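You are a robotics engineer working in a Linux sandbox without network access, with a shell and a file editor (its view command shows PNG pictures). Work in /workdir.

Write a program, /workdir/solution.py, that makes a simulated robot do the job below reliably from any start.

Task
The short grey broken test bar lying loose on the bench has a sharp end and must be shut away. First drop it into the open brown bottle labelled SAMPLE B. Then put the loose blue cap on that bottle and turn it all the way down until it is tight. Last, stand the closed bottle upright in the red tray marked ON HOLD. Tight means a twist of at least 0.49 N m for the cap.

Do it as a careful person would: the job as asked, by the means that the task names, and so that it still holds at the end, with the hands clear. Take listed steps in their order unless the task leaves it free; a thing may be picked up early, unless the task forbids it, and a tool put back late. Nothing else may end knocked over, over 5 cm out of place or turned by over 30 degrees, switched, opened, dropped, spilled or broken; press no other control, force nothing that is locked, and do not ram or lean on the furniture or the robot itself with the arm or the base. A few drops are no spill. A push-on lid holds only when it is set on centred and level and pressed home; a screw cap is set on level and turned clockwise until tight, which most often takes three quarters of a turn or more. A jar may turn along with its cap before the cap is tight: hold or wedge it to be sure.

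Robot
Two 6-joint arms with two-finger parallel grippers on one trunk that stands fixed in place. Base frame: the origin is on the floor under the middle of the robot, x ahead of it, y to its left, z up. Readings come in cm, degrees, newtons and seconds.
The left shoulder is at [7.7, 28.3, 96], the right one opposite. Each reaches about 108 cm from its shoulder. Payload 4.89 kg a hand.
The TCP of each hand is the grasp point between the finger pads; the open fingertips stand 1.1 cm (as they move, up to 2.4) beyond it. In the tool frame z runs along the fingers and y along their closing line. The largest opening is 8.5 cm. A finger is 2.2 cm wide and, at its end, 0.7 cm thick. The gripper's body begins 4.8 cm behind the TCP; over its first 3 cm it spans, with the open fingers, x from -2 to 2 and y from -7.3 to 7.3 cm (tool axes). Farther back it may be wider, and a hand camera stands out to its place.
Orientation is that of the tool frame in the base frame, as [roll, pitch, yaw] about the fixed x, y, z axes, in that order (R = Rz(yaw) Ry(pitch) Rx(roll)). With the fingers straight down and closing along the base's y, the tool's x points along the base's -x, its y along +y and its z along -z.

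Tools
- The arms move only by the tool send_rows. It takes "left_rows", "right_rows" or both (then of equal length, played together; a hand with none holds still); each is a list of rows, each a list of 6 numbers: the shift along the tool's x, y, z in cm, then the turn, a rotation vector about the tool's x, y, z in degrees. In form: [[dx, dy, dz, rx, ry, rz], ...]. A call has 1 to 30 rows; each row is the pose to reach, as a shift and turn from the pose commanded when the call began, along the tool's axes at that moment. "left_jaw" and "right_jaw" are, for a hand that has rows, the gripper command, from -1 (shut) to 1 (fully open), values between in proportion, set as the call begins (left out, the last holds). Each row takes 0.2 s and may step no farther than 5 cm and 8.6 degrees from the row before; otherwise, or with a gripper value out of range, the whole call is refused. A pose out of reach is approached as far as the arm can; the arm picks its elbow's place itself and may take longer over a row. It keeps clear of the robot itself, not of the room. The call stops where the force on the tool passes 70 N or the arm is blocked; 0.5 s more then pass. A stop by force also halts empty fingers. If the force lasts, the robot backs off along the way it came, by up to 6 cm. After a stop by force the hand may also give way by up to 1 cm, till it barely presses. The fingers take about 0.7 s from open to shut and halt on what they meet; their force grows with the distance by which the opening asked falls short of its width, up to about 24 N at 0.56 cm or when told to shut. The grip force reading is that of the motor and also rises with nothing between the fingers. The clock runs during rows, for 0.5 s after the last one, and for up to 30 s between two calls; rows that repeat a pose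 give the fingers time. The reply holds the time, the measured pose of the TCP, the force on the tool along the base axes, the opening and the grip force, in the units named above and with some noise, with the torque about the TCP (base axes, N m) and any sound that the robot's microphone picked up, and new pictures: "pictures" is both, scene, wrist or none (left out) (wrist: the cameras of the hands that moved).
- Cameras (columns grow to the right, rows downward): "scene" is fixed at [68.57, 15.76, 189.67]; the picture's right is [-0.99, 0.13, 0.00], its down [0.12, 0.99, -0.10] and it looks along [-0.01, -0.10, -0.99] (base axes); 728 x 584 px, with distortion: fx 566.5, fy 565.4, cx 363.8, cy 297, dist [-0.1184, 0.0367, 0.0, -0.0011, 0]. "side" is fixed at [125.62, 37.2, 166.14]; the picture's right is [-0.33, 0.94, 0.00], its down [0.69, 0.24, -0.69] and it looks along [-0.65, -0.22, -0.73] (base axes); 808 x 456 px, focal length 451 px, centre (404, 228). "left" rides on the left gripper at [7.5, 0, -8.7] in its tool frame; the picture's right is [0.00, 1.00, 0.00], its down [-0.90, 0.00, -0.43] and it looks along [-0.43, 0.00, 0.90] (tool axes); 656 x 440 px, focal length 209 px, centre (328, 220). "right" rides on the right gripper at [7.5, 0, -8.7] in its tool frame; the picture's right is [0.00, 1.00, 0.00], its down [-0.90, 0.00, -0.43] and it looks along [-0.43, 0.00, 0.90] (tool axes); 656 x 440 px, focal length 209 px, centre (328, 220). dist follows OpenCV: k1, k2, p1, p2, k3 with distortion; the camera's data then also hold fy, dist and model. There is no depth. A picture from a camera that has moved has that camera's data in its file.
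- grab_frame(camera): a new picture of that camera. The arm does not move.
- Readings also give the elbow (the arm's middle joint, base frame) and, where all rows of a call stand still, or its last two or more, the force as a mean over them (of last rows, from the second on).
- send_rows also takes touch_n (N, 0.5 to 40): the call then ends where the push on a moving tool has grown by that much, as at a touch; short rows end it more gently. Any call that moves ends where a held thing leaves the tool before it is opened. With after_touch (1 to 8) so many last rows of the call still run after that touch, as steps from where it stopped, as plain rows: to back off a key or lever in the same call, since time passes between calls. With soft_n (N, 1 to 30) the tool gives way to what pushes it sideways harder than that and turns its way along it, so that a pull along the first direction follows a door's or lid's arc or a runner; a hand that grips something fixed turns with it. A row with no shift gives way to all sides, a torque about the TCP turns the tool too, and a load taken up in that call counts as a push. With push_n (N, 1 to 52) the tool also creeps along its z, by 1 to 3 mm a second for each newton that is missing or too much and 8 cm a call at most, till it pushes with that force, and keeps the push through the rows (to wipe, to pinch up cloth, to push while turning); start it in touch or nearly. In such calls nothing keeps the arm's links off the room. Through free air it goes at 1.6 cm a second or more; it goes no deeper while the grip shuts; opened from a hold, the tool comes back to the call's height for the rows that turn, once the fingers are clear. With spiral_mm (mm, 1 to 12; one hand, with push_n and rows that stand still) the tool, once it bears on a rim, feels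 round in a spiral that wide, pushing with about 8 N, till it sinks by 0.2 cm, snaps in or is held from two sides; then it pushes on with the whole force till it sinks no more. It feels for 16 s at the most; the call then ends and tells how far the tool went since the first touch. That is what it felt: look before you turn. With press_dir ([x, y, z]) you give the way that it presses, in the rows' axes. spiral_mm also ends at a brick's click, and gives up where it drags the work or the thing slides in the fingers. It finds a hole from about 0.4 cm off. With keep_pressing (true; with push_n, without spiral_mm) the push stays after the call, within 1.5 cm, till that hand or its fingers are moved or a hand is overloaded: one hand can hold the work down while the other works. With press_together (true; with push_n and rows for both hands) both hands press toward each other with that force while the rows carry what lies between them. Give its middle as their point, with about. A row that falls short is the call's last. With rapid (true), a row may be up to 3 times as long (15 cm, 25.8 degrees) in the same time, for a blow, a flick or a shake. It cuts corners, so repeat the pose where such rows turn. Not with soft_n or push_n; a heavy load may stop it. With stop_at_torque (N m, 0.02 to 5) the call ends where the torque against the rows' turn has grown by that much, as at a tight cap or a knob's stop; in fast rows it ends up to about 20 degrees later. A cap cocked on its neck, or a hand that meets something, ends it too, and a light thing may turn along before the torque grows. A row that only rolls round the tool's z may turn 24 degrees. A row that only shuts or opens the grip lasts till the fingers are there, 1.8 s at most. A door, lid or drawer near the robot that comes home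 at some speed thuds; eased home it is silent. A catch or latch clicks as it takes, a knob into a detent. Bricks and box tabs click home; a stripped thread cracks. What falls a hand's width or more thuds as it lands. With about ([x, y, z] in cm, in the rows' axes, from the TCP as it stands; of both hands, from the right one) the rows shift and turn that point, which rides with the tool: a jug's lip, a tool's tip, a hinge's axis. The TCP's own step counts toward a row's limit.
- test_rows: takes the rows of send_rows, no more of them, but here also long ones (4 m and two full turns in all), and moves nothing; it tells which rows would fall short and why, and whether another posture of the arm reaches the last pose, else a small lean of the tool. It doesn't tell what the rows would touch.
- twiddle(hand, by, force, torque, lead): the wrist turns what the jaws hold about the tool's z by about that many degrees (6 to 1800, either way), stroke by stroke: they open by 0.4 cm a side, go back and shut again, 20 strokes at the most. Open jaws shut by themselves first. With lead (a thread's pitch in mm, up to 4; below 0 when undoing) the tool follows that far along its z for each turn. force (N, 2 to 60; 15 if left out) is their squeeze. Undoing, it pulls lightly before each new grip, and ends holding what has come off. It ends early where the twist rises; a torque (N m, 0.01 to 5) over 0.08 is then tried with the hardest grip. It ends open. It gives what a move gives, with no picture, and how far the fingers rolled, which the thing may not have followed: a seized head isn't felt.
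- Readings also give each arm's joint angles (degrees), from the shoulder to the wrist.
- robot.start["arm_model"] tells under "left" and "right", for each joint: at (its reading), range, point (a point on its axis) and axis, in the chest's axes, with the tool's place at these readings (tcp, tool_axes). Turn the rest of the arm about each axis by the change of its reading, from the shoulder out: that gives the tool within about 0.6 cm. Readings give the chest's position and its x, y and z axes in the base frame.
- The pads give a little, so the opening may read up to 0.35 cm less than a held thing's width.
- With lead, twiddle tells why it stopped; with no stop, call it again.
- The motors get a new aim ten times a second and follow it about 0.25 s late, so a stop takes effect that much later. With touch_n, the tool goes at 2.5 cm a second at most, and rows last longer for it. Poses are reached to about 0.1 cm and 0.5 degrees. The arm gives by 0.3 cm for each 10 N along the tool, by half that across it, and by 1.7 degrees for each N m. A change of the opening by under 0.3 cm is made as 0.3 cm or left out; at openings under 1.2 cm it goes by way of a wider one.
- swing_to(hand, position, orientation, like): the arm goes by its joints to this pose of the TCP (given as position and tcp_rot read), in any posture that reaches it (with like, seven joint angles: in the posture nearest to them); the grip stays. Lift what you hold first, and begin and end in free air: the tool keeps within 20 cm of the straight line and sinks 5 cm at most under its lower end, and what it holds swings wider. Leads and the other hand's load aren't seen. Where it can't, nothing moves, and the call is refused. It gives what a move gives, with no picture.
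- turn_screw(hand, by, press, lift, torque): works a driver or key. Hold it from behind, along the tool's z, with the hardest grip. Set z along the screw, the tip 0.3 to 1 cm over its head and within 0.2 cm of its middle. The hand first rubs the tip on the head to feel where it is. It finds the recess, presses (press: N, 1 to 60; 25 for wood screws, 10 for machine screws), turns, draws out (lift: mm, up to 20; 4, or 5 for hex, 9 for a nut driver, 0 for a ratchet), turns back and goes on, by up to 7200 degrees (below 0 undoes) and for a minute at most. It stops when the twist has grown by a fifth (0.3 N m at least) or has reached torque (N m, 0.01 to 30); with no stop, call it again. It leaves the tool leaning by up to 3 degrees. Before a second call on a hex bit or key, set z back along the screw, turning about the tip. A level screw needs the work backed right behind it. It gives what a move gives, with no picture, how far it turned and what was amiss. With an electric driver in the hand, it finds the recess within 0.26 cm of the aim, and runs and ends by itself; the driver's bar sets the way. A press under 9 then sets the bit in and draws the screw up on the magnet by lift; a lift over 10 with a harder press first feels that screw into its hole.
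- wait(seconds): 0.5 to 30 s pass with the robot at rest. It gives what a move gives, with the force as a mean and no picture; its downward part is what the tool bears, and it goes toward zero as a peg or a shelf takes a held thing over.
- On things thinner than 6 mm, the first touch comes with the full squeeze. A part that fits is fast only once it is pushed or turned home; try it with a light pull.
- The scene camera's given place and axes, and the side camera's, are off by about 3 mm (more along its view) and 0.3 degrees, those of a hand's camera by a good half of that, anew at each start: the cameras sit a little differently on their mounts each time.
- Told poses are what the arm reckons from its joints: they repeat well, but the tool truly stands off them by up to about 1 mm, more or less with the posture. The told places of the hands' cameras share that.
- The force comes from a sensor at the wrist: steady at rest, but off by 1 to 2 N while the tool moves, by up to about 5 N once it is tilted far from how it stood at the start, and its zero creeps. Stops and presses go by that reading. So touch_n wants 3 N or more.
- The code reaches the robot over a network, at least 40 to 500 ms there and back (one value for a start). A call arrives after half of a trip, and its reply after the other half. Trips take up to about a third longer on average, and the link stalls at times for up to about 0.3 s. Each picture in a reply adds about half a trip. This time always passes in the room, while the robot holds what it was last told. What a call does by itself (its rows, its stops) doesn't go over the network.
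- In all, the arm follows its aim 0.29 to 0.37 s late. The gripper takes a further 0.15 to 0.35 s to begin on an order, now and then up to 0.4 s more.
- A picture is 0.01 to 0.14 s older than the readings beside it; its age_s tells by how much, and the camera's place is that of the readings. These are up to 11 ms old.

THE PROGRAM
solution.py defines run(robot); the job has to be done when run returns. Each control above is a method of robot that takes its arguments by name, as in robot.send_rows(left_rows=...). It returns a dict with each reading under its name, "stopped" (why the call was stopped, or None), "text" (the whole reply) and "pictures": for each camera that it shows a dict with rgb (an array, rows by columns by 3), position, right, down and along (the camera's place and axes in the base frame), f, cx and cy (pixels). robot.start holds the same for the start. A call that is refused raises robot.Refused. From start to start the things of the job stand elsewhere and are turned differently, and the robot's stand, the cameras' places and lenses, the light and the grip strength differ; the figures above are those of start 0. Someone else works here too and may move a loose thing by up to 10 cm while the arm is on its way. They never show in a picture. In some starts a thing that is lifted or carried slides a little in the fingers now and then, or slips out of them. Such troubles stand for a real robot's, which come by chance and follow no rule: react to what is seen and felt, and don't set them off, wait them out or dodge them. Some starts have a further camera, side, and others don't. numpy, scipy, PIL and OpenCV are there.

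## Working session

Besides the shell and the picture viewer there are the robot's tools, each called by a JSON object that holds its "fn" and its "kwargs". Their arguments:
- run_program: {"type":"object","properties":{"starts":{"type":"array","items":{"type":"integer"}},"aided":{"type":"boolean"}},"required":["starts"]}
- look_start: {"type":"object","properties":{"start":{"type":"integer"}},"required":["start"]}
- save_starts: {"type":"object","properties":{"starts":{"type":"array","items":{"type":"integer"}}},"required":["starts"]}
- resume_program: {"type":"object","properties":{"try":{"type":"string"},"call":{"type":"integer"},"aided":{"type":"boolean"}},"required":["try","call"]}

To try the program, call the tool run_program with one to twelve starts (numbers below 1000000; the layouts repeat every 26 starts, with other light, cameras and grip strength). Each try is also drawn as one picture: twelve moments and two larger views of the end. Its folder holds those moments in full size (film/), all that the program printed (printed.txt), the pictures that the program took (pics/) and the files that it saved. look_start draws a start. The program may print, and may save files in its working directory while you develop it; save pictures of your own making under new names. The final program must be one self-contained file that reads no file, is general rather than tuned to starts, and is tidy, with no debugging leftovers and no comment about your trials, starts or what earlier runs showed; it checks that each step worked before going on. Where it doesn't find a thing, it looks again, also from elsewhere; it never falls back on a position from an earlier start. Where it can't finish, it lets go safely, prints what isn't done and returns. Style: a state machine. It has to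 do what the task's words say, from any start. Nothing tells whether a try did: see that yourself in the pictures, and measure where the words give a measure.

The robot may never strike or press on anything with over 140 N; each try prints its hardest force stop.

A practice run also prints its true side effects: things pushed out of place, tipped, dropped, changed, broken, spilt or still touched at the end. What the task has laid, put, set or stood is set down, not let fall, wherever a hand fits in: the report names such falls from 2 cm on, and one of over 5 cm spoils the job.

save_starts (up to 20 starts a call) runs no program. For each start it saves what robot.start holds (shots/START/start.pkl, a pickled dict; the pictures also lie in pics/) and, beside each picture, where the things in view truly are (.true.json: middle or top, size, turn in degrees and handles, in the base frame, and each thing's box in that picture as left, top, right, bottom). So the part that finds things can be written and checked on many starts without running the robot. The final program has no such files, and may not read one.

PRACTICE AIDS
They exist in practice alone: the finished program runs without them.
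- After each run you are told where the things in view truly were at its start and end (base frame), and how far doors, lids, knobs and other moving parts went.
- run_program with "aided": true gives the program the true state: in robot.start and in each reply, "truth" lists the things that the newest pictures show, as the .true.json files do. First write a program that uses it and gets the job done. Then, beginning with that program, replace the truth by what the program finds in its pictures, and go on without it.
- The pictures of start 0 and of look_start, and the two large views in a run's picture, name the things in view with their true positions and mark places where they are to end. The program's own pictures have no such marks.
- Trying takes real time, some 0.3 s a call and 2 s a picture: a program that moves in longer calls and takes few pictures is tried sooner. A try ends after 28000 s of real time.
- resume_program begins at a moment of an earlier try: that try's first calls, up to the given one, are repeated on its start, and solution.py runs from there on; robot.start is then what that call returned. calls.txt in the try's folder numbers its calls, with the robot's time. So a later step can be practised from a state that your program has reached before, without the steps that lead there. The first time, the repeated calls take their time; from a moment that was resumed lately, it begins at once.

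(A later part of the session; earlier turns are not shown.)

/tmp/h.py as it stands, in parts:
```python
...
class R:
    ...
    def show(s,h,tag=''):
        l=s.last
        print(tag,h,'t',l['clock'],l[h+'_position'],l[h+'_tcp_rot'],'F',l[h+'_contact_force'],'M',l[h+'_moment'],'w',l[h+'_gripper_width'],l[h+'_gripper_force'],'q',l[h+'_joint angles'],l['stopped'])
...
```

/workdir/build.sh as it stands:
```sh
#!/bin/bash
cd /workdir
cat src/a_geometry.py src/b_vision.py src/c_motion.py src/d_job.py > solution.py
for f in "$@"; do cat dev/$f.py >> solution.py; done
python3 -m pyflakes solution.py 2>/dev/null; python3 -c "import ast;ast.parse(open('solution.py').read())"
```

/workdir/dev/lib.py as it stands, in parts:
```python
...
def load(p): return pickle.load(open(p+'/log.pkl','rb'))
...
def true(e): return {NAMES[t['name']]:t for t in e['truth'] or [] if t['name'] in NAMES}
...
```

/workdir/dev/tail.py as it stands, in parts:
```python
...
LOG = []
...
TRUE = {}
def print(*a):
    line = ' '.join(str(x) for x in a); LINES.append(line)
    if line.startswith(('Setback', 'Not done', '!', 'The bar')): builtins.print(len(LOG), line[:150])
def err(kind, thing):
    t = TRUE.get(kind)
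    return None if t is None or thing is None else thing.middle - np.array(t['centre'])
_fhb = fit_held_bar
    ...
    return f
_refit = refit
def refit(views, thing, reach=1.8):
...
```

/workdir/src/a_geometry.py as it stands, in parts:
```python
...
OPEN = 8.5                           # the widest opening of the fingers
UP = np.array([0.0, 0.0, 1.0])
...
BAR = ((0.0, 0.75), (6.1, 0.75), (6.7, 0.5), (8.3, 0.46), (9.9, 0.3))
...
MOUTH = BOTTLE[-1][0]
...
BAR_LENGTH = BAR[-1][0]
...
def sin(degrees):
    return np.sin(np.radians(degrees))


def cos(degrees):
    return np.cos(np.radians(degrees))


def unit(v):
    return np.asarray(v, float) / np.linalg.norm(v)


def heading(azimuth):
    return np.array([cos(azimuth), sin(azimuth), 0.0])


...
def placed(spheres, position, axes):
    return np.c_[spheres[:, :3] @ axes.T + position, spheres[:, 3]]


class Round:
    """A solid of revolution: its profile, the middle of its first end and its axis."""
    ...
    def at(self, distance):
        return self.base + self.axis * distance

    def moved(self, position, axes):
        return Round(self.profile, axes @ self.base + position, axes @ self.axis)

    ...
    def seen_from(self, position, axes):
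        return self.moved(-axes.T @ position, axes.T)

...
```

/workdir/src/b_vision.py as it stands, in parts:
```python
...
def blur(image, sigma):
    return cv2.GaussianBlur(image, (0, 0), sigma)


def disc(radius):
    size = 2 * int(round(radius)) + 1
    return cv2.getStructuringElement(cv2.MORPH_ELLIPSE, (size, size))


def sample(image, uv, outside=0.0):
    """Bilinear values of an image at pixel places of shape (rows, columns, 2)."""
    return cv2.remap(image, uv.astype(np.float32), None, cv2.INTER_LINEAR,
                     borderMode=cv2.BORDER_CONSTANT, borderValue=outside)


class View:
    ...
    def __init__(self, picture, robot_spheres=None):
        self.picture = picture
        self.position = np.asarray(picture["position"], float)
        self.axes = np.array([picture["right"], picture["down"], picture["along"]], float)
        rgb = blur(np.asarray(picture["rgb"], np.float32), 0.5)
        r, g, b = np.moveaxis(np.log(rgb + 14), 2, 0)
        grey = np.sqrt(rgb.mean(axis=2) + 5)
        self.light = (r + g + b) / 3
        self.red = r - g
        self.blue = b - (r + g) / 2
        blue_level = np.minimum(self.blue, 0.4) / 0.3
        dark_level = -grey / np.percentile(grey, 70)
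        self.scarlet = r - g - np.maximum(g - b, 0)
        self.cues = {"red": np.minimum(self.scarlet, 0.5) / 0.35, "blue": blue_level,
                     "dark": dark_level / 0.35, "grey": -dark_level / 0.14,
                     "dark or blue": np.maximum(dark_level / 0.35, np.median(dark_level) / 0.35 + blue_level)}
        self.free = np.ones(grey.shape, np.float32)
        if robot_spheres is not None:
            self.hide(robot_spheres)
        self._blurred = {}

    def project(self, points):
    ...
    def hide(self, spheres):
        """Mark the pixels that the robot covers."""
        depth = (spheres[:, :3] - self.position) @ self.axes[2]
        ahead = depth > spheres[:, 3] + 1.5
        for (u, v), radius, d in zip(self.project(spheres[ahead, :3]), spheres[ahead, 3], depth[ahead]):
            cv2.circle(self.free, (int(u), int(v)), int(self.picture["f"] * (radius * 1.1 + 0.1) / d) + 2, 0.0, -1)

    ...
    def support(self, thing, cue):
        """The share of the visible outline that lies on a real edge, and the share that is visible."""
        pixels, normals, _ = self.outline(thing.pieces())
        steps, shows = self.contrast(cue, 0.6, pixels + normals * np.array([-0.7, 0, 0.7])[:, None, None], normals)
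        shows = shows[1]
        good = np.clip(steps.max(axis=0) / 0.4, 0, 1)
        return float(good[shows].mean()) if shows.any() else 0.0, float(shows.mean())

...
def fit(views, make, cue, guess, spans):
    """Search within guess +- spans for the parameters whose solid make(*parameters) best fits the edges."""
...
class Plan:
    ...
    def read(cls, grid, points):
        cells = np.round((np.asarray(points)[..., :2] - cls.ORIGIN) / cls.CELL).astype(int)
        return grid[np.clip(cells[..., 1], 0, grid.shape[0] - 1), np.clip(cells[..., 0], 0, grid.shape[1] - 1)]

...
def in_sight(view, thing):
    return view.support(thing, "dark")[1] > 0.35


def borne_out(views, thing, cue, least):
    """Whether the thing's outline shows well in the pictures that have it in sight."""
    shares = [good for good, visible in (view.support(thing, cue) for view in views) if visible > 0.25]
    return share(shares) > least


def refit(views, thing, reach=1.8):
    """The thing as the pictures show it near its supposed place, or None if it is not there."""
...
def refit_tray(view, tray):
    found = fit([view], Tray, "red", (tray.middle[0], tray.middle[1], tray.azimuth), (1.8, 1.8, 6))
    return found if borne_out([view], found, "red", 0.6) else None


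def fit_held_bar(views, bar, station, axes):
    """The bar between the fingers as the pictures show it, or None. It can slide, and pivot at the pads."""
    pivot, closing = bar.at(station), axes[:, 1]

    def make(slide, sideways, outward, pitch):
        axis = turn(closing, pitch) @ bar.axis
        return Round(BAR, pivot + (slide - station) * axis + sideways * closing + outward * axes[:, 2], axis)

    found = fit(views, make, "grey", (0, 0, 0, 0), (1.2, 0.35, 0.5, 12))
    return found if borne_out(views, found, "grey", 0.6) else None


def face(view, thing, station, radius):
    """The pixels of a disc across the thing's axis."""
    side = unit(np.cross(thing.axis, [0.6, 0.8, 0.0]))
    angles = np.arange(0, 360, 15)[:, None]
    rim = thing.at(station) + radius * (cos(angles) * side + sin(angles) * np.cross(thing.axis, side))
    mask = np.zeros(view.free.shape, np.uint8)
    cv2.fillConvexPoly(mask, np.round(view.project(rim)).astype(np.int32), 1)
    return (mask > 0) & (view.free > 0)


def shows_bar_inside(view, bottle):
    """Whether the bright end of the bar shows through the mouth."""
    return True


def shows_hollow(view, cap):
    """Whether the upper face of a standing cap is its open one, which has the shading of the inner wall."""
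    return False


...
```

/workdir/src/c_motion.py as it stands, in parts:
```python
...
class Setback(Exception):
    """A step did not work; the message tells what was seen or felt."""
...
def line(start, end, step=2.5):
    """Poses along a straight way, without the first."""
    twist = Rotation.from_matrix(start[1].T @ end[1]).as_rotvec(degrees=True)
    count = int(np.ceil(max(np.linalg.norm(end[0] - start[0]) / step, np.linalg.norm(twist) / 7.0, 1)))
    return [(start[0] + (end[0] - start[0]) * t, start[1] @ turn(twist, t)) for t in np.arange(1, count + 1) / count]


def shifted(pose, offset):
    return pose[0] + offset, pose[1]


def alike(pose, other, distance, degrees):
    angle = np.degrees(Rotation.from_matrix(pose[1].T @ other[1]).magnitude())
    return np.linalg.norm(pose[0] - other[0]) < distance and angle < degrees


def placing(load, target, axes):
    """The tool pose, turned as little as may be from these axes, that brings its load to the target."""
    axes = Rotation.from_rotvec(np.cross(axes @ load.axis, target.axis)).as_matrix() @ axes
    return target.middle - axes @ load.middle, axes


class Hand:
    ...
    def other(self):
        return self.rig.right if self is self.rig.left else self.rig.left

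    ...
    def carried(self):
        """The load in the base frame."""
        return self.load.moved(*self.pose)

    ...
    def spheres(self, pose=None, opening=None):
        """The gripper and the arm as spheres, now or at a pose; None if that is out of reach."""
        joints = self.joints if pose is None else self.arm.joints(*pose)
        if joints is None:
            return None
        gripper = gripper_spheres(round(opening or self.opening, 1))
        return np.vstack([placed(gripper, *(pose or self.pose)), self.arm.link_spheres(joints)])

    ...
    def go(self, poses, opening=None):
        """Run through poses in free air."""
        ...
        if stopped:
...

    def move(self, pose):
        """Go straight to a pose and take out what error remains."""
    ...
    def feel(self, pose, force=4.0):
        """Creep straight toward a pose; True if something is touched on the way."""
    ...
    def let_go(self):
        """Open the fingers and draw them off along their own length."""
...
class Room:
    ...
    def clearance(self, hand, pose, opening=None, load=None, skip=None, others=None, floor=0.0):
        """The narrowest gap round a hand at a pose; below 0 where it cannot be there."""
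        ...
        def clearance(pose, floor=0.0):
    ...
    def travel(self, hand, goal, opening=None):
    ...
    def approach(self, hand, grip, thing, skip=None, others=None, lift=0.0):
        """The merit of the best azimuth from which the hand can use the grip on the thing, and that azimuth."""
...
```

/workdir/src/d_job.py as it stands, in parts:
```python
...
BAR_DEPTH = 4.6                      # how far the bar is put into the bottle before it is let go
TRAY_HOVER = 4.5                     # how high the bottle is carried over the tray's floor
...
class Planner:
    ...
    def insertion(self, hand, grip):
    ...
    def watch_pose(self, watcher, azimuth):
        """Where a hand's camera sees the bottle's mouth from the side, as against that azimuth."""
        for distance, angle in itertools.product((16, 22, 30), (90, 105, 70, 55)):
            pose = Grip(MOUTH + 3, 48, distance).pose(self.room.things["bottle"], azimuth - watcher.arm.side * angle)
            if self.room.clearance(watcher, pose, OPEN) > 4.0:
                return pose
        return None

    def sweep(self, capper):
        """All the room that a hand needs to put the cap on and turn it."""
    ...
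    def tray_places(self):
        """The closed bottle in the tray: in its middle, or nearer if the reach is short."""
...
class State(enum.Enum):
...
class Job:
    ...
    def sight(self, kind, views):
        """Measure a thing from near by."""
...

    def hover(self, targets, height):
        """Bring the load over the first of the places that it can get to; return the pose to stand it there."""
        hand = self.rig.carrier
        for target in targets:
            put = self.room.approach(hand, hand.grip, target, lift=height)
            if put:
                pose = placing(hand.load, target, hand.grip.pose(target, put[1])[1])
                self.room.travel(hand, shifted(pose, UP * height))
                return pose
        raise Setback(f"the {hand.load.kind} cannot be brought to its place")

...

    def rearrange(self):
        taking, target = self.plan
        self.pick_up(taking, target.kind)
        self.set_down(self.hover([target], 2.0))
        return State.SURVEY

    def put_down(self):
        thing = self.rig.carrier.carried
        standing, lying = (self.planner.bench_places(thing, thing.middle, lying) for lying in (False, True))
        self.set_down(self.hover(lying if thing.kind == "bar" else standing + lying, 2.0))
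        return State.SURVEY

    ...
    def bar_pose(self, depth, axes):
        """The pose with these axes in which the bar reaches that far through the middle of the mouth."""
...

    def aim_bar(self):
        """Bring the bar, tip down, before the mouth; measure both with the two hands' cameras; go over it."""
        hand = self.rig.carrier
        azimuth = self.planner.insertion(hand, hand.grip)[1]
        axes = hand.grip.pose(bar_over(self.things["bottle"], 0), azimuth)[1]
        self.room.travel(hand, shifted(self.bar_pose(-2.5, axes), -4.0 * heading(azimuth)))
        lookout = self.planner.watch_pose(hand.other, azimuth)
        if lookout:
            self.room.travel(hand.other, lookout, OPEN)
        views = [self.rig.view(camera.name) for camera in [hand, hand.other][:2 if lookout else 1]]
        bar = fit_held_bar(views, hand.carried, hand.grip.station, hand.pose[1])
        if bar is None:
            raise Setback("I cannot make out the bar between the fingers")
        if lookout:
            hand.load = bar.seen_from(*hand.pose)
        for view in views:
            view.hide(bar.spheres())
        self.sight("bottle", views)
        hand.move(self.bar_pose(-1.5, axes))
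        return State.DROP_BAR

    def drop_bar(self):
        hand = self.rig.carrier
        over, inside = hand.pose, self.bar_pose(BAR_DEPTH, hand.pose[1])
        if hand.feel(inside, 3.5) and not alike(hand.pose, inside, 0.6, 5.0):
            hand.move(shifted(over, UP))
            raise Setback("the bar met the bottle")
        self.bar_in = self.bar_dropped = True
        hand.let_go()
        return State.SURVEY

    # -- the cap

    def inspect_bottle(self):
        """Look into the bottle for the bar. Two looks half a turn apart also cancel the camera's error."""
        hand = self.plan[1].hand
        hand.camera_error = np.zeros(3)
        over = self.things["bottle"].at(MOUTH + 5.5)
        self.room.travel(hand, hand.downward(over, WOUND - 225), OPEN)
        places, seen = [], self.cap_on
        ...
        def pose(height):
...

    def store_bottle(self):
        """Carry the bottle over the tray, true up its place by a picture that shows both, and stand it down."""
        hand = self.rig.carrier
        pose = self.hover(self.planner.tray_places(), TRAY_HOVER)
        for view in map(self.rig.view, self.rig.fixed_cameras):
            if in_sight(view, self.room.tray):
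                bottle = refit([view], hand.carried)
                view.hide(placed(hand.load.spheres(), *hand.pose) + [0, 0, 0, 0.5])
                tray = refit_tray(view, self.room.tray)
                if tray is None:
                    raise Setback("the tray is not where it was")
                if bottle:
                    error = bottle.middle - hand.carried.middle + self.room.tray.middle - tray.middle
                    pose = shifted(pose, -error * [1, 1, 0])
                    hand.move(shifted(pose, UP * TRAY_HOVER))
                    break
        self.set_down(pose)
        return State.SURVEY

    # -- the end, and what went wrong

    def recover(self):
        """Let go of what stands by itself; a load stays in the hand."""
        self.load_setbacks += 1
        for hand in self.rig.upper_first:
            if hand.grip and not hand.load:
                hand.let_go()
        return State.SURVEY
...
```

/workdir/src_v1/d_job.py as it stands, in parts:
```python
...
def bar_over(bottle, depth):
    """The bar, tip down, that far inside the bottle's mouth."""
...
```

```bash
cd /workdir && python3 - <<'E'
p='/workdir/src/b_vision.py'; s=open(p).read()
a=s.index('def fit_held_bar'); b=s.index('def face(')
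s=s[:a]+'''def slid_bottle(view, bottle):
    """The held bottle where a picture shows it, which may be lower than supposed; None if it does not show."""
    away = unit((bottle.base - view.position) * [1, 1, 0])

    def make(down, out):
        return Round(bottle.profile, bottle.at(-down) + out * away, bottle.axis)

    found = fit([view], make, "dark", (1.3, 0.0), (2.0, 0.8))
    return found if borne_out([view], found, "dark", 0.7) else None


def find_held_bar(before, after, shift, bar, station, axes):
    """The bar between the fingers, from what changed between two pictures while the hand made that shift.

    The bar may have slid along itself or along the fingers, or pivoted at the pads. None if it does not show.
    """
    change = blur(np.abs(before.rgb - after.rgb).max(axis=2), 0.6)
    free = before.free * after.free
    noise = 2.0 * np.median(change[free > 0]) + 1.0
    evidence = (np.clip((change - noise) / (noise + 6.0), 0, 1) - 0.4) * free
    along, across = (a.ravel() for a in np.meshgrid(np.linspace(0.1, BAR_LENGTH - 0.1, 30), [-0.75, 0.0, 0.75]))
    across = across * np.interp(along, *np.array(BAR).T)
    slide, out, pitch = (a.reshape(-1, 1) for a in np.meshgrid(
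        np.arange(-1.0, 3.9, 0.2), np.arange(-0.6, 0.7, 0.15), np.arange(-45, 45.1, 1.5)))
    normal = np.cross(axes[:, 1], bar.axis)
    directions = cos(pitch) * bar.axis + sin(pitch) * normal
    bases = bar.at(station) + out * normal + (slide - station) * directions
    total = shown = 0.0
    for offset in (-shift, 0.0):
        sides = np.cross(directions, bases + offset - after.position)
        sides /= np.linalg.norm(sides, axis=1, keepdims=True)
        pixels = after.project((bases + offset)[:, None] + along[:, None] * directions[:, None]
                               + across[:, None] * sides[:, None])
        total, shown = total + sample(evidence, pixels).sum(axis=1), shown + sample(free, pixels).sum(axis=1)
    best = np.argmax(total - (np.abs(slide) + 2 * np.abs(out) + 0.1 * np.abs(pitch)).ravel())
    return Round(BAR, bases[best], directions[best]) if total[best] > 0.25 * max(shown[best], 50) else None


'''+s[b:]
s=s.replace('''    """Whether the bright end of the bar shows through the mouth."""
    return True
''','''    """Whether the bright end of the bar shows through the mouth."""
    mouth = face(view, bottle, MOUTH, 1.35)
    if not mouth.any():
        return False
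    spot = cv2.erode(np.where(mouth, view.light, 0), disc(2)).max()
    surroundings = np.percentile(view.light[view.free > 0], 60)
    return spot > max(surroundings - 0.5, np.percentile(view.light[mouth], 25) + 0.6)
''')
s=s.replace("        rgb = blur(np.asarray(picture[\"rgb\"], np.float32), 0.5)\n","        self.rgb = rgb = blur(np.asarray(picture[\"rgb\"], np.float32), 0.5)\n")
s=s.replace('''    return found if borne_out([view], found, "red", 0.6) else None''','''    return found if borne_out([view], found, "red", 0.7) else None''')
open(p,'w').write(s)

p='/workdir/src/d_job.py'; s=open(p).read()
a=s.index('    def hover(self'); b=s.index('    def rearrange(self')
s=s[:a]+'''    def standing_pose(self, targets):
        """The pose that stands the load on the first of the places that it can get to."""
        hand = self.rig.carrier
        for target in targets:
            put = self.room.approach(hand, hand.grip, target, lift=TRAY_HOVER)
            if put:
                return placing(hand.load, target, hand.grip.pose(target, put[1])[1])
        raise Setback(f"the {hand.load.kind} cannot be brought to its place")

    def set_down(self, pose, height, slack=np.inf):
        """Bring the load that high over its place, lower it till it is borne, and let go."""
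        hand = self.rig.carrier
        kind = hand.load.kind
        self.room.travel(hand, shifted(pose, UP * height))
        if not hand.feel(shifted(pose, -1.5 * UP)):
            raise Setback(f"nothing bears the {kind}")
        if hand.pose[0][2] > pose[0][2] + slack:
            raise Setback(f"the {kind} met something on the way down")
        self.things[kind] = hand.load.moved(*pose)
        hand.let_go()

'''+s[b:]
s=s.replace("self.set_down(self.hover([target], 2.0))","self.set_down(self.standing_pose([target]), 1.8)")
s=s.replace('''self.set_down(self.hover(lying if thing.kind == "bar" else standing + lying, 2.0))''','''self.set_down(self.standing_pose(lying if thing.kind == "bar" else standing + lying), 3.0)''')
a=s.index('    def aim_bar(self'); b=s.index('    # -- the cap')
s=s[:a]+'''    def aim_bar(self):
        """Bring the bar up to the mouth, tip down, while the other hand's camera measures both from the side."""
        hand = self.rig.carrier
        watcher, azimuth = hand.other, self.planner.insertion(hand, hand.grip)[1]
        axes = hand.grip.pose(bar_over(self.things["bottle"], 0), azimuth)[1]
        self.room.travel(hand, shifted(self.bar_pose(-3.5, axes), -7.0 * heading(azimuth)))
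        self.room.travel(watcher, self.planner.watch_pose(watcher, azimuth), OPEN)
        before, first_place = self.rig.view(watcher.name), hand.pose[0]
        self.sight("bottle", [self.rig.view(hand.name), before])
        hand.move(shifted(self.bar_pose(-3.5, axes), -3.5 * heading(azimuth)))
        position, axes = hand.pose
        after = self.rig.view(watcher.name)
        bar = find_held_bar(before, after, position - first_place, hand.carried, hand.grip.station, axes)
        if bar is None:
            raise Setback("I cannot make out the bar between the fingers")
        hand.load = bar.seen_from(position, axes)
        if bar.axis[2] > -cos(17):
            self.load_setbacks += 1
            raise Setback("the bar has turned in the fingers")
        hand.move(shifted(self.bar_pose(-2.0, axes), -2.0 * heading(azimuth)))
        hand.move(self.bar_pose(-1.5, axes))
        return State.DROP_BAR

    def drop_bar(self):
        """Let go only once the bar is well inside the neck and the bottle has not been pushed."""
        hand = self.rig.carrier
        over, inside = hand.pose, self.bar_pose(BAR_DEPTH, hand.pose[1])
        blocked = hand.feel(inside, 3.5) and not alike(hand.pose, inside, 0.6, 5.0)
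        if blocked or not refit([self.rig.view(hand.other.name)], self.things["bottle"], 0.4):
            hand.move(shifted(over, UP))
            raise Setback("the bar met the bottle")
        self.bar_in = self.bar_dropped = True
        hand.let_go()
        return State.SURVEY

'''+s[b:]
s=s.replace('''                return pose
        return None

    def sweep''','''                return pose
        raise Setback("the free hand cannot get a view of the bottle")

    def sweep''').replace("itertools.product((16, 22, 30), (90, 105, 70, 55))","itertools.product((15, 22, 30, 40), (90, 105, 70, 120, 55))")
a=s.index('    def store_bottle(self'); b=s.index('    # -- the end')
s=s[:a]+'''    def store_bottle(self):
        """Carry the bottle low up to the tray, look at both, then lift it over the wall and stand it down."""
        hand, tray = self.rig.carrier, self.room.tray
        goal = self.standing_pose(self.planner.tray_places())
        way = [shifted(pose, 1.5 * UP) for pose in line((np.r_[hand.pose[0][:2], goal[0][2]], hand.pose[1]), goal, 1.0)]
        clear = [pose for pose in way if self.room.clearance(hand, pose, load=hand.load) > 2.0]
        if clear:
            self.room.travel(hand, clear[-1])
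        bottle = slid_bottle(self.rig.view(hand.name), hand.carried)
        if bottle and bottle.lowest < hand.carried.lowest - 0.5:
            hand.load = bottle.seen_from(*hand.pose)
        views = [view for view in map(self.rig.view, self.rig.fixed_cameras) if in_sight(view, tray)]
        for view in views:
            view.hide(placed(hand.load.spheres(), *hand.pose) + [0, 0, 0, 0.8])
        if views and not any(refit_tray(view, tray) for view in views):
            raise Setback("the tray is not where it was")
        self.set_down(self.standing_pose(self.planner.tray_places()), TRAY_HOVER, slack=2.1)
        return State.SURVEY

'''+s[b:]
open(p,'w').write(s)

p='/workdir/dev/tail.py'; s=open(p).read()
a=s.index('_fhb ='); b=s.index('_refit =')
s=s[:a]+'''_fhb = find_held_bar
def find_held_bar(before, after, shift, bar, station, axes):
    f = _fhb(before, after, shift, bar, station, axes); t = TRUE.get('bar')
    print('   held', len(LOG), 'belief err', err('bar', bar), 'true tilt', t and t['tilt'], 'fit err', err('bar', f), 'fit pitch', f and round(float(np.degrees(np.cross(bar.axis, f.axis) @ axes[:, 1])), 1))
    return f
_sb = slid_bottle
def slid_bottle(view, bottle):
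    f = _sb(view, bottle)
    print('   slid', len(LOG), 'belief err', err('bottle', bottle), 'fit err', err('bottle', f), f and np.round(view.support(f, 'dark'), 2))
    return f
_rt = refit_tray
def refit_tray(view, tray):
    f = _rt(view, tray)
    print('   tray', len(LOG), f and f.middle - tray.middle, np.round(view.support(f or tray, 'red'), 2))
    return f
'''+s[b:]
open(p,'w').write(s)
E
./build.sh tail; python3 - <<'E'
from dev.lib import *
# the slide check on logged pictures of the held bottle, with the belief put 0, 1.2 and 2.4 cm too high
for p in sorted(glob.glob('runs/010_*')):
    for e in load(p):
        if e['pictures'] and 'store_bottle' in e['who']:
            k,_=pic(e)
            if k=='scene' or k not in e['loads']: continue
            v=view(e); b=Round(*e['loads'][k]).moved(*pose(e,k)); t=true(e).get('bottle'); out=[]
            for up in (0,1.2,2.4):
                f=slid_bottle(v,Round(b.profile,b.base+UP*up,b.axis)); out.append(f and ((f.base-b.base).round(1).tolist(),round(v.support(f,'dark')[0],2)))
            print(p[9:],t and (b.middle-t['centre']).round(1),out)
E
```

```text
start1 [ 0.3 -0.2  0.3] [None, None, None]
start10 [ 0.2 -0.1  0.3] [([0.2, -0.1, -0.2], 0.87), ([0.2, -0.1, -0.2], 0.89), ([0.2, -0.1, -0.2], 0.89)]
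start11 [0.5 0.  0.3] [([-0.1, -0.1, -0.1], 0.82), ([-0.1, -0.1, -0.1], 0.81), ([-0.1, -0.1, -0.1], 0.82)]
start5 [ 0.5 -0.2  0.4] [([0.2, -0.1, -0.2], 0.83), ([0.2, -0.1, -0.2], 0.83), ([0.2, -0.1, -0.2], 0.83)]
start6 [ 0.7 -0.1  0.3] [([0.0, -0.0, -0.1], 0.82), ([0.0, -0.0, -0.1], 0.82), ([-0.1, 0.0, -0.0], 0.82)]
start7 [ 0.4 -0.1  0.3] [([0.0, -0.0, -0.0], 0.74), ([0.0, -0.0, -0.0], 0.74), ([-0.1, 0.0, 0.1], 0.77)]
start8 [0.  0.  0.3] [([0.2, -0.1, -0.2], 0.85), ([0.0, -0.0, -0.1], 0.91), ([0.0, -0.0, -0.1], 0.91)]
start9 [ 0.3 -0.1  0.8] [([0.0, -0.0, -0.6], 0.79), ([-0.0, 0.0, -0.5], 0.8), ([-0.0, 0.0, -0.5], 0.8)]
```

```bash
cd /workdir && ls && wc -l src/* && cat src/a_geometry.py
```

```text
ana.py
build.sh
dev
mont.py
pics
runs
shots
solution.py
src
src_v1
start0
v
  278 src/a_geometry.py
  463 src/b_vision.py
  345 src/c_motion.py
  592 src/d_job.py
 1678 total
"""Shut the broken test bar in the sample bottle, cap it tightly and stand it in the red tray.

A state machine (class Job) drives the work. Things are found by fitting their outlines to
the pictures, and every move is checked against a sphere model of the arms beforehand.
Units: cm, degrees, N, N m; places are in the base frame.
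"""
import collections
import enum
import functools
import itertools

import cv2
import numpy as np
from scipy.spatial.distance import cdist
from scipy.spatial.transform import Rotation

BENCH = 80.0                         # height of the bench top
FARTHEST = 112.0                     # no hand gets to anything farther ahead
OPEN = 8.5                           # the widest opening of the fingers
UP = np.array([0.0, 0.0, 1.0])

# Round things: (distance along the axis from the broad or open end, radius).
BOTTLE = ((0.0, 3.45), (0.3, 3.5), (8.9, 3.5), (11.6, 1.8), (13.6, 1.8))
CAPPED = BOTTLE[:4] + ((11.65, 2.33), (14.2, 2.33))
CAP = ((0.0, 2.33), (2.6, 2.33))
BAR = ((0.0, 0.75), (6.1, 0.75), (6.7, 0.5), (8.3, 0.46), (9.9, 0.3))
TRAY = (16.0, 14.0, 3.0)             # length, width, height
KINDS = {BOTTLE: "bottle", CAPPED: "bottle", CAP: "cap", BAR: "bar"}
MOUTH = BOTTLE[-1][0]
CAP_HEIGHT = CAP[-1][0]
BAR_LENGTH = BAR[-1][0]
CAP_SEAT = 12.0                      # height of the cap's rim over the bottle's foot before it is turned


# ---------------------------------------------------------------- geometry

def sin(degrees):
    return np.sin(np.radians(degrees))


def cos(degrees):
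    return np.cos(np.radians(degrees))


def unit(v):
    return np.asarray(v, float) / np.linalg.norm(v)


def heading(azimuth):
    return np.array([cos(azimuth), sin(azimuth), 0.0])


def azimuth_of(v):
    return float(np.degrees(np.arctan2(v[1], v[0])))


def wrap(degrees):
    return (degrees + 180.0) % 360.0 - 180.0


def apart(a, b):
    """Distance between two places as seen from above."""
    return float(np.hypot(a[0] - b[0], a[1] - b[1]))


def turn(axis, degrees):
    return Rotation.from_rotvec(np.asarray(axis, float) * degrees, degrees=True).as_matrix()


def tool_axes(azimuth, lean=0.0, roll=0.0):
    """Fingers lean from straight down toward the azimuth; at roll 0 the camera is underneath."""
    return Rotation.from_euler("ZYZ", [azimuth, 180.0 - lean, roll], degrees=True).as_matrix()


def fingertip(opening):
    """How far the fingertips stand beyond the TCP."""
    return np.sqrt(5.5 ** 2 - (opening / 2 - 0.6) ** 2) - 3.05


def chain(a, b, radius, count):
    """A row of spheres (x, y, z, radius) from a to b."""
    return np.c_[np.linspace(a, b, count), np.full(count, radius)]


def placed(spheres, position, axes):
    return np.c_[spheres[:, :3] @ axes.T + position, spheres[:, 3]]


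class Round:
    """A solid of revolution: its profile, the middle of its first end and its axis."""

    def __init__(self, profile, base, axis):
        self.profile, self.base, self.axis = profile, np.asarray(base, float), unit(axis)
        self.length = profile[-1][0]
        self.radius = max(r for _, r in profile)
        self.middle = self.at(self.length / 2)
        self.upright = self.axis[2] > 0.7
        self.lying_down = abs(self.axis[2]) <= 0.7
        self.kind = KINDS[profile]
        self.lowest = min(self.at(s)[2] - r * np.hypot(*self.axis[:2]) for s, r in profile)

    @classmethod
    def standing(cls, profile, x, y, floor=0.0):
        return cls(profile, [x, y, BENCH + floor], UP)

    @classmethod
    def lying(cls, profile, x, y, azimuth, floor=0.0):
        axis = heading(azimuth)
        middle = np.array([x, y, BENCH + floor + max(r for _, r in profile)])
        return cls(profile, middle - axis * profile[-1][0] / 2, axis)

    def at(self, distance):
        return self.base + self.axis * distance

    def moved(self, position, axes):
        return Round(self.profile, axes @ self.base + position, axes @ self.axis)

    def reversed(self):
        return Round(self.profile, self.at(self.length), -self.axis)

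    def seen_from(self, position, axes):
        return self.moved(-axes.T @ position, axes.T)

    def pieces(self):
        """Convex point sets whose union is the solid."""
        side = np.cross(self.axis, UP) if abs(self.axis[2]) < 0.7 else np.cross([1.0, 0, 0], self.axis)
        side = unit(side)
        angles = np.arange(0, 360, 7.5)[:, None]
        circle = cos(angles) * side + sin(angles) * np.cross(self.axis, side)
        rings = [self.at(s) + r * circle for s, r in self.profile]
        return [np.vstack([a, (a + b) / 2, b]) for a, b in zip(rings, rings[1:])]

    def spheres(self):
        """A thin shell of spheres that follows the surface, or one row of them if slender."""
        if self.radius < 1:
            return chain(self.at(0.5), self.at(self.length - 0.5), self.radius, 9)
        points = np.vstack([piece[::4] for piece in self.pieces()])
        return np.c_[points, np.zeros(len(points))]

    def distance(self, points):
        rel = points - self.base
        along = rel @ self.axis
        out = np.linalg.norm(rel - along[:, None] * self.axis, axis=1)
        best = np.full(len(points), np.inf)
        stations = np.array(self.profile)
        for (s0, r0), (s1, r1) in zip(stations, stations[1:]):
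            t = ((along - s0) * (s1 - s0) + (out - r0) * (r1 - r0)) / ((s1 - s0) ** 2 + (r1 - r0) ** 2)
            t = np.clip(t, 0, 1)
            best = np.minimum(best, np.hypot(along - s0 - t * (s1 - s0),
                                             np.maximum(out - r0 - t * (r1 - r0), 0)))
        within = (along > 0) & (along < self.length) & (out < np.interp(along, *stations.T))
        return np.where(within, 0.0, best)


def bar_over(bottle, depth):
    """The bar, tip down, that far inside the bottle's mouth."""
    return Round(BAR, bottle.at(MOUTH + BAR_LENGTH - depth), -bottle.axis)


def cap_over(bottle, height):
    """The cap with its rim at that height over the bottle's foot."""
    return Round(CAP, bottle.at(height), bottle.axis)


class Tray:
    FLOOR = 0.4
    CORNER = 1.0

    def __init__(self, x, y, azimuth):
        self.middle, self.azimuth = np.array([x, y, BENCH]), azimuth
        self.axes = turn(UP, azimuth)

    def pieces(self):
        angles = np.arange(4.5, 360, 9.0)
        arcs = np.c_[cos(angles), sin(angles)]
        rim = np.sign(arcs) * (np.array(TRAY[:2]) / 2 - self.CORNER) + arcs * self.CORNER
        rim = np.vstack([rim, (rim + np.roll(rim, 1, axis=0)) / 2])
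        points = np.vstack([np.c_[rim, np.full(len(rim), z)] for z in (0.0, TRAY[2])])
        return [points @ self.axes.T + self.middle]

    def inset(self, points):
        """How far inside the outer wall the points lie, seen from above; below 0 outside."""
        over = np.abs((np.asarray(points) - self.middle) @ self.axes)[..., :2] - np.array(TRAY[:2]) / 2
        return -np.linalg.norm(np.maximum(over, 0), axis=-1) - np.minimum(over.max(axis=-1), 0)

    def distance(self, points):
        to_wall = np.maximum(np.abs(self.inset(points) - 0.2) - 0.2, 0)
        return np.hypot(to_wall, np.maximum(points[:, 2] - BENCH - TRAY[2], 0))


# ---------------------------------------------------------------- the arms

@functools.lru_cache(maxsize=None)
def gripper_spheres(opening):
    """The gripper with its camera as spheres in the tool frame."""
    half, tip = opening / 2, fingertip(opening)
    elbow = (5.7 + 0.09 * opening, -6.3 - 0.27 * opening)
    parts = [chain((0, 0, -13.5), (0, 0, -25.5), 3.8, 5),
             chain((8.05, 0, -9.95), (8.05, 0, -9.95), 1.9, 1),
             chain((6, 0, -11), (4, 0, -12), 0.6, 2)]
    parts += [chain(heading(a) * 2.7 - UP * 11.2, heading(a) * 2.7 - UP * 13, 1.1, 2) for a in range(0, 360, 45)]
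    for y in (-1, 1):
        parts.append(chain((-4.5, 0.7 * y, -9.5), (-4.5, 0.7 * y, -10.9), 1.45, 2))
        for x in (-1, 1):
            parts += [chain((0.55 * x, (half + 0.5) * y, tip - 0.5), (0.55 * x, (half + 0.6) * y, tip - 3.5), 0.58, 4),
                      chain((0.7 * x, (half + 2.3) * y, tip - 5), (0.7 * x, elbow[0] * y, elbow[1]), 0.85, 4),
                      chain((1.1 * x, (half + 1.1) * y, tip - 4.8), (1.1 * x, 1.6 * y, -7.3), 0.85, 4),
                      chain((0.95 * x, 0.8 * y, -5.8), (0.95 * x, 3.2 * y, -8.6), 1.05, 3)]
    return np.vstack(parts)


class Arm:
    """Closed-form kinematics of one arm with its elbow up and its wrist ahead of the forearm."""

    LOW = np.array([-165.0, -90.0, 10.0, -60.0, 25.0, -169.0])
    HIGH = np.array([165.0, 108.0, 155.0, 255.0, 155.0, 169.0])

    def __init__(self, model, chest):
        point, axis = np.array(model["point"]), np.array(model["axis"])
        self.base = point[0] + chest
        self.side = -np.sign(axis[0][2])                  # +1 for the left arm
        across = axis[1]

        def span(a, b):
            return np.linalg.norm(np.cross(point[b] - point[a], across))

        self.upper, self.fore = span(1, 3), span(3, 4)
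        self.offset = (point[5] - point[0]) @ across
        self.wrist = (point[6] - point[5]) @ axis[5] * self.side
        self.hand = (np.array(model["tcp"]) - point[5]) @ np.array(model["tool_axes"])[2]

    def joints(self, position, axes):
        """The six joint angles for a pose, or None where it is out of easy reach."""
        z = axes[:, 2]
        rel = position - self.hand * z - self.base
        spread = np.hypot(rel[0], rel[1])
        if spread < 2 * abs(self.offset):
            return None
        plane = azimuth_of(rel) - np.degrees(np.arcsin(self.offset / spread))
        ahead, across = heading(plane), heading(plane + 90)
        link = np.array([-z[2] * across[1], z[2] * across[0], z[0] * across[1] - z[1] * across[0]])
        link /= np.linalg.norm(link) + 1e-9
        rel = rel - self.wrist * link
        out, up = rel @ ahead, rel[2]
        bend = (out ** 2 + up ** 2 - self.upper ** 2 - self.fore ** 2) / (2 * self.upper * self.fore)
        if abs(bend) > 1:
            return None
        elbow = np.arccos(bend)
        shoulder = np.arctan2(out, up) - np.arctan2(self.fore * np.sin(elbow), self.upper + self.fore * bend)
        q = np.degrees([np.radians(-self.side * plane), shoulder, elbow,
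                        shoulder + elbow + np.arctan2(link[2], link @ ahead),
                        np.arccos(np.clip(-self.side * z @ across, -1, 1)),
                        -self.side * np.arctan2(link @ axes[:, 1], -link @ axes[:, 0])])
        return q if np.all(q >= self.LOW) and np.all(q <= self.HIGH) else None

    def frames(self, q):
        plane = -self.side * q[0]
        ahead, across = heading(plane), heading(plane + 90)
        rise = q[3] - q[1] - q[2]
        link = cos(rise) * ahead + sin(rise) * UP
        z = sin(q[4]) * (sin(rise) * ahead - cos(rise) * UP) - self.side * cos(q[4]) * across
        sideways = np.cross(link, z)
        x = -cos(q[5]) * link - self.side * sin(q[5]) * sideways
        return ahead, across, link, np.c_[x, np.cross(z, x), z]

    def axes(self, q):
        return self.frames(q)[3]

    def link_spheres(self, q):
        ahead, across, link, _ = self.frames(q)
        inward = across * self.offset
        elbow = self.base + self.upper * (sin(q[1]) * ahead + cos(q[1]) * UP)
        wrist = elbow + self.fore * (sin(q[1] + q[2]) * ahead + cos(q[1] + q[2]) * UP)
        return np.vstack([chain(self.base + inward, elbow + inward, 6.0, 7),
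                          chain(elbow, wrist, 4.5, 10),
                          chain(wrist - 0.15 * inward, wrist + inward, 4.2, 5),
                          chain(wrist + inward - 2 * link, wrist + inward + self.wrist * link, 4.2, 4)])
```

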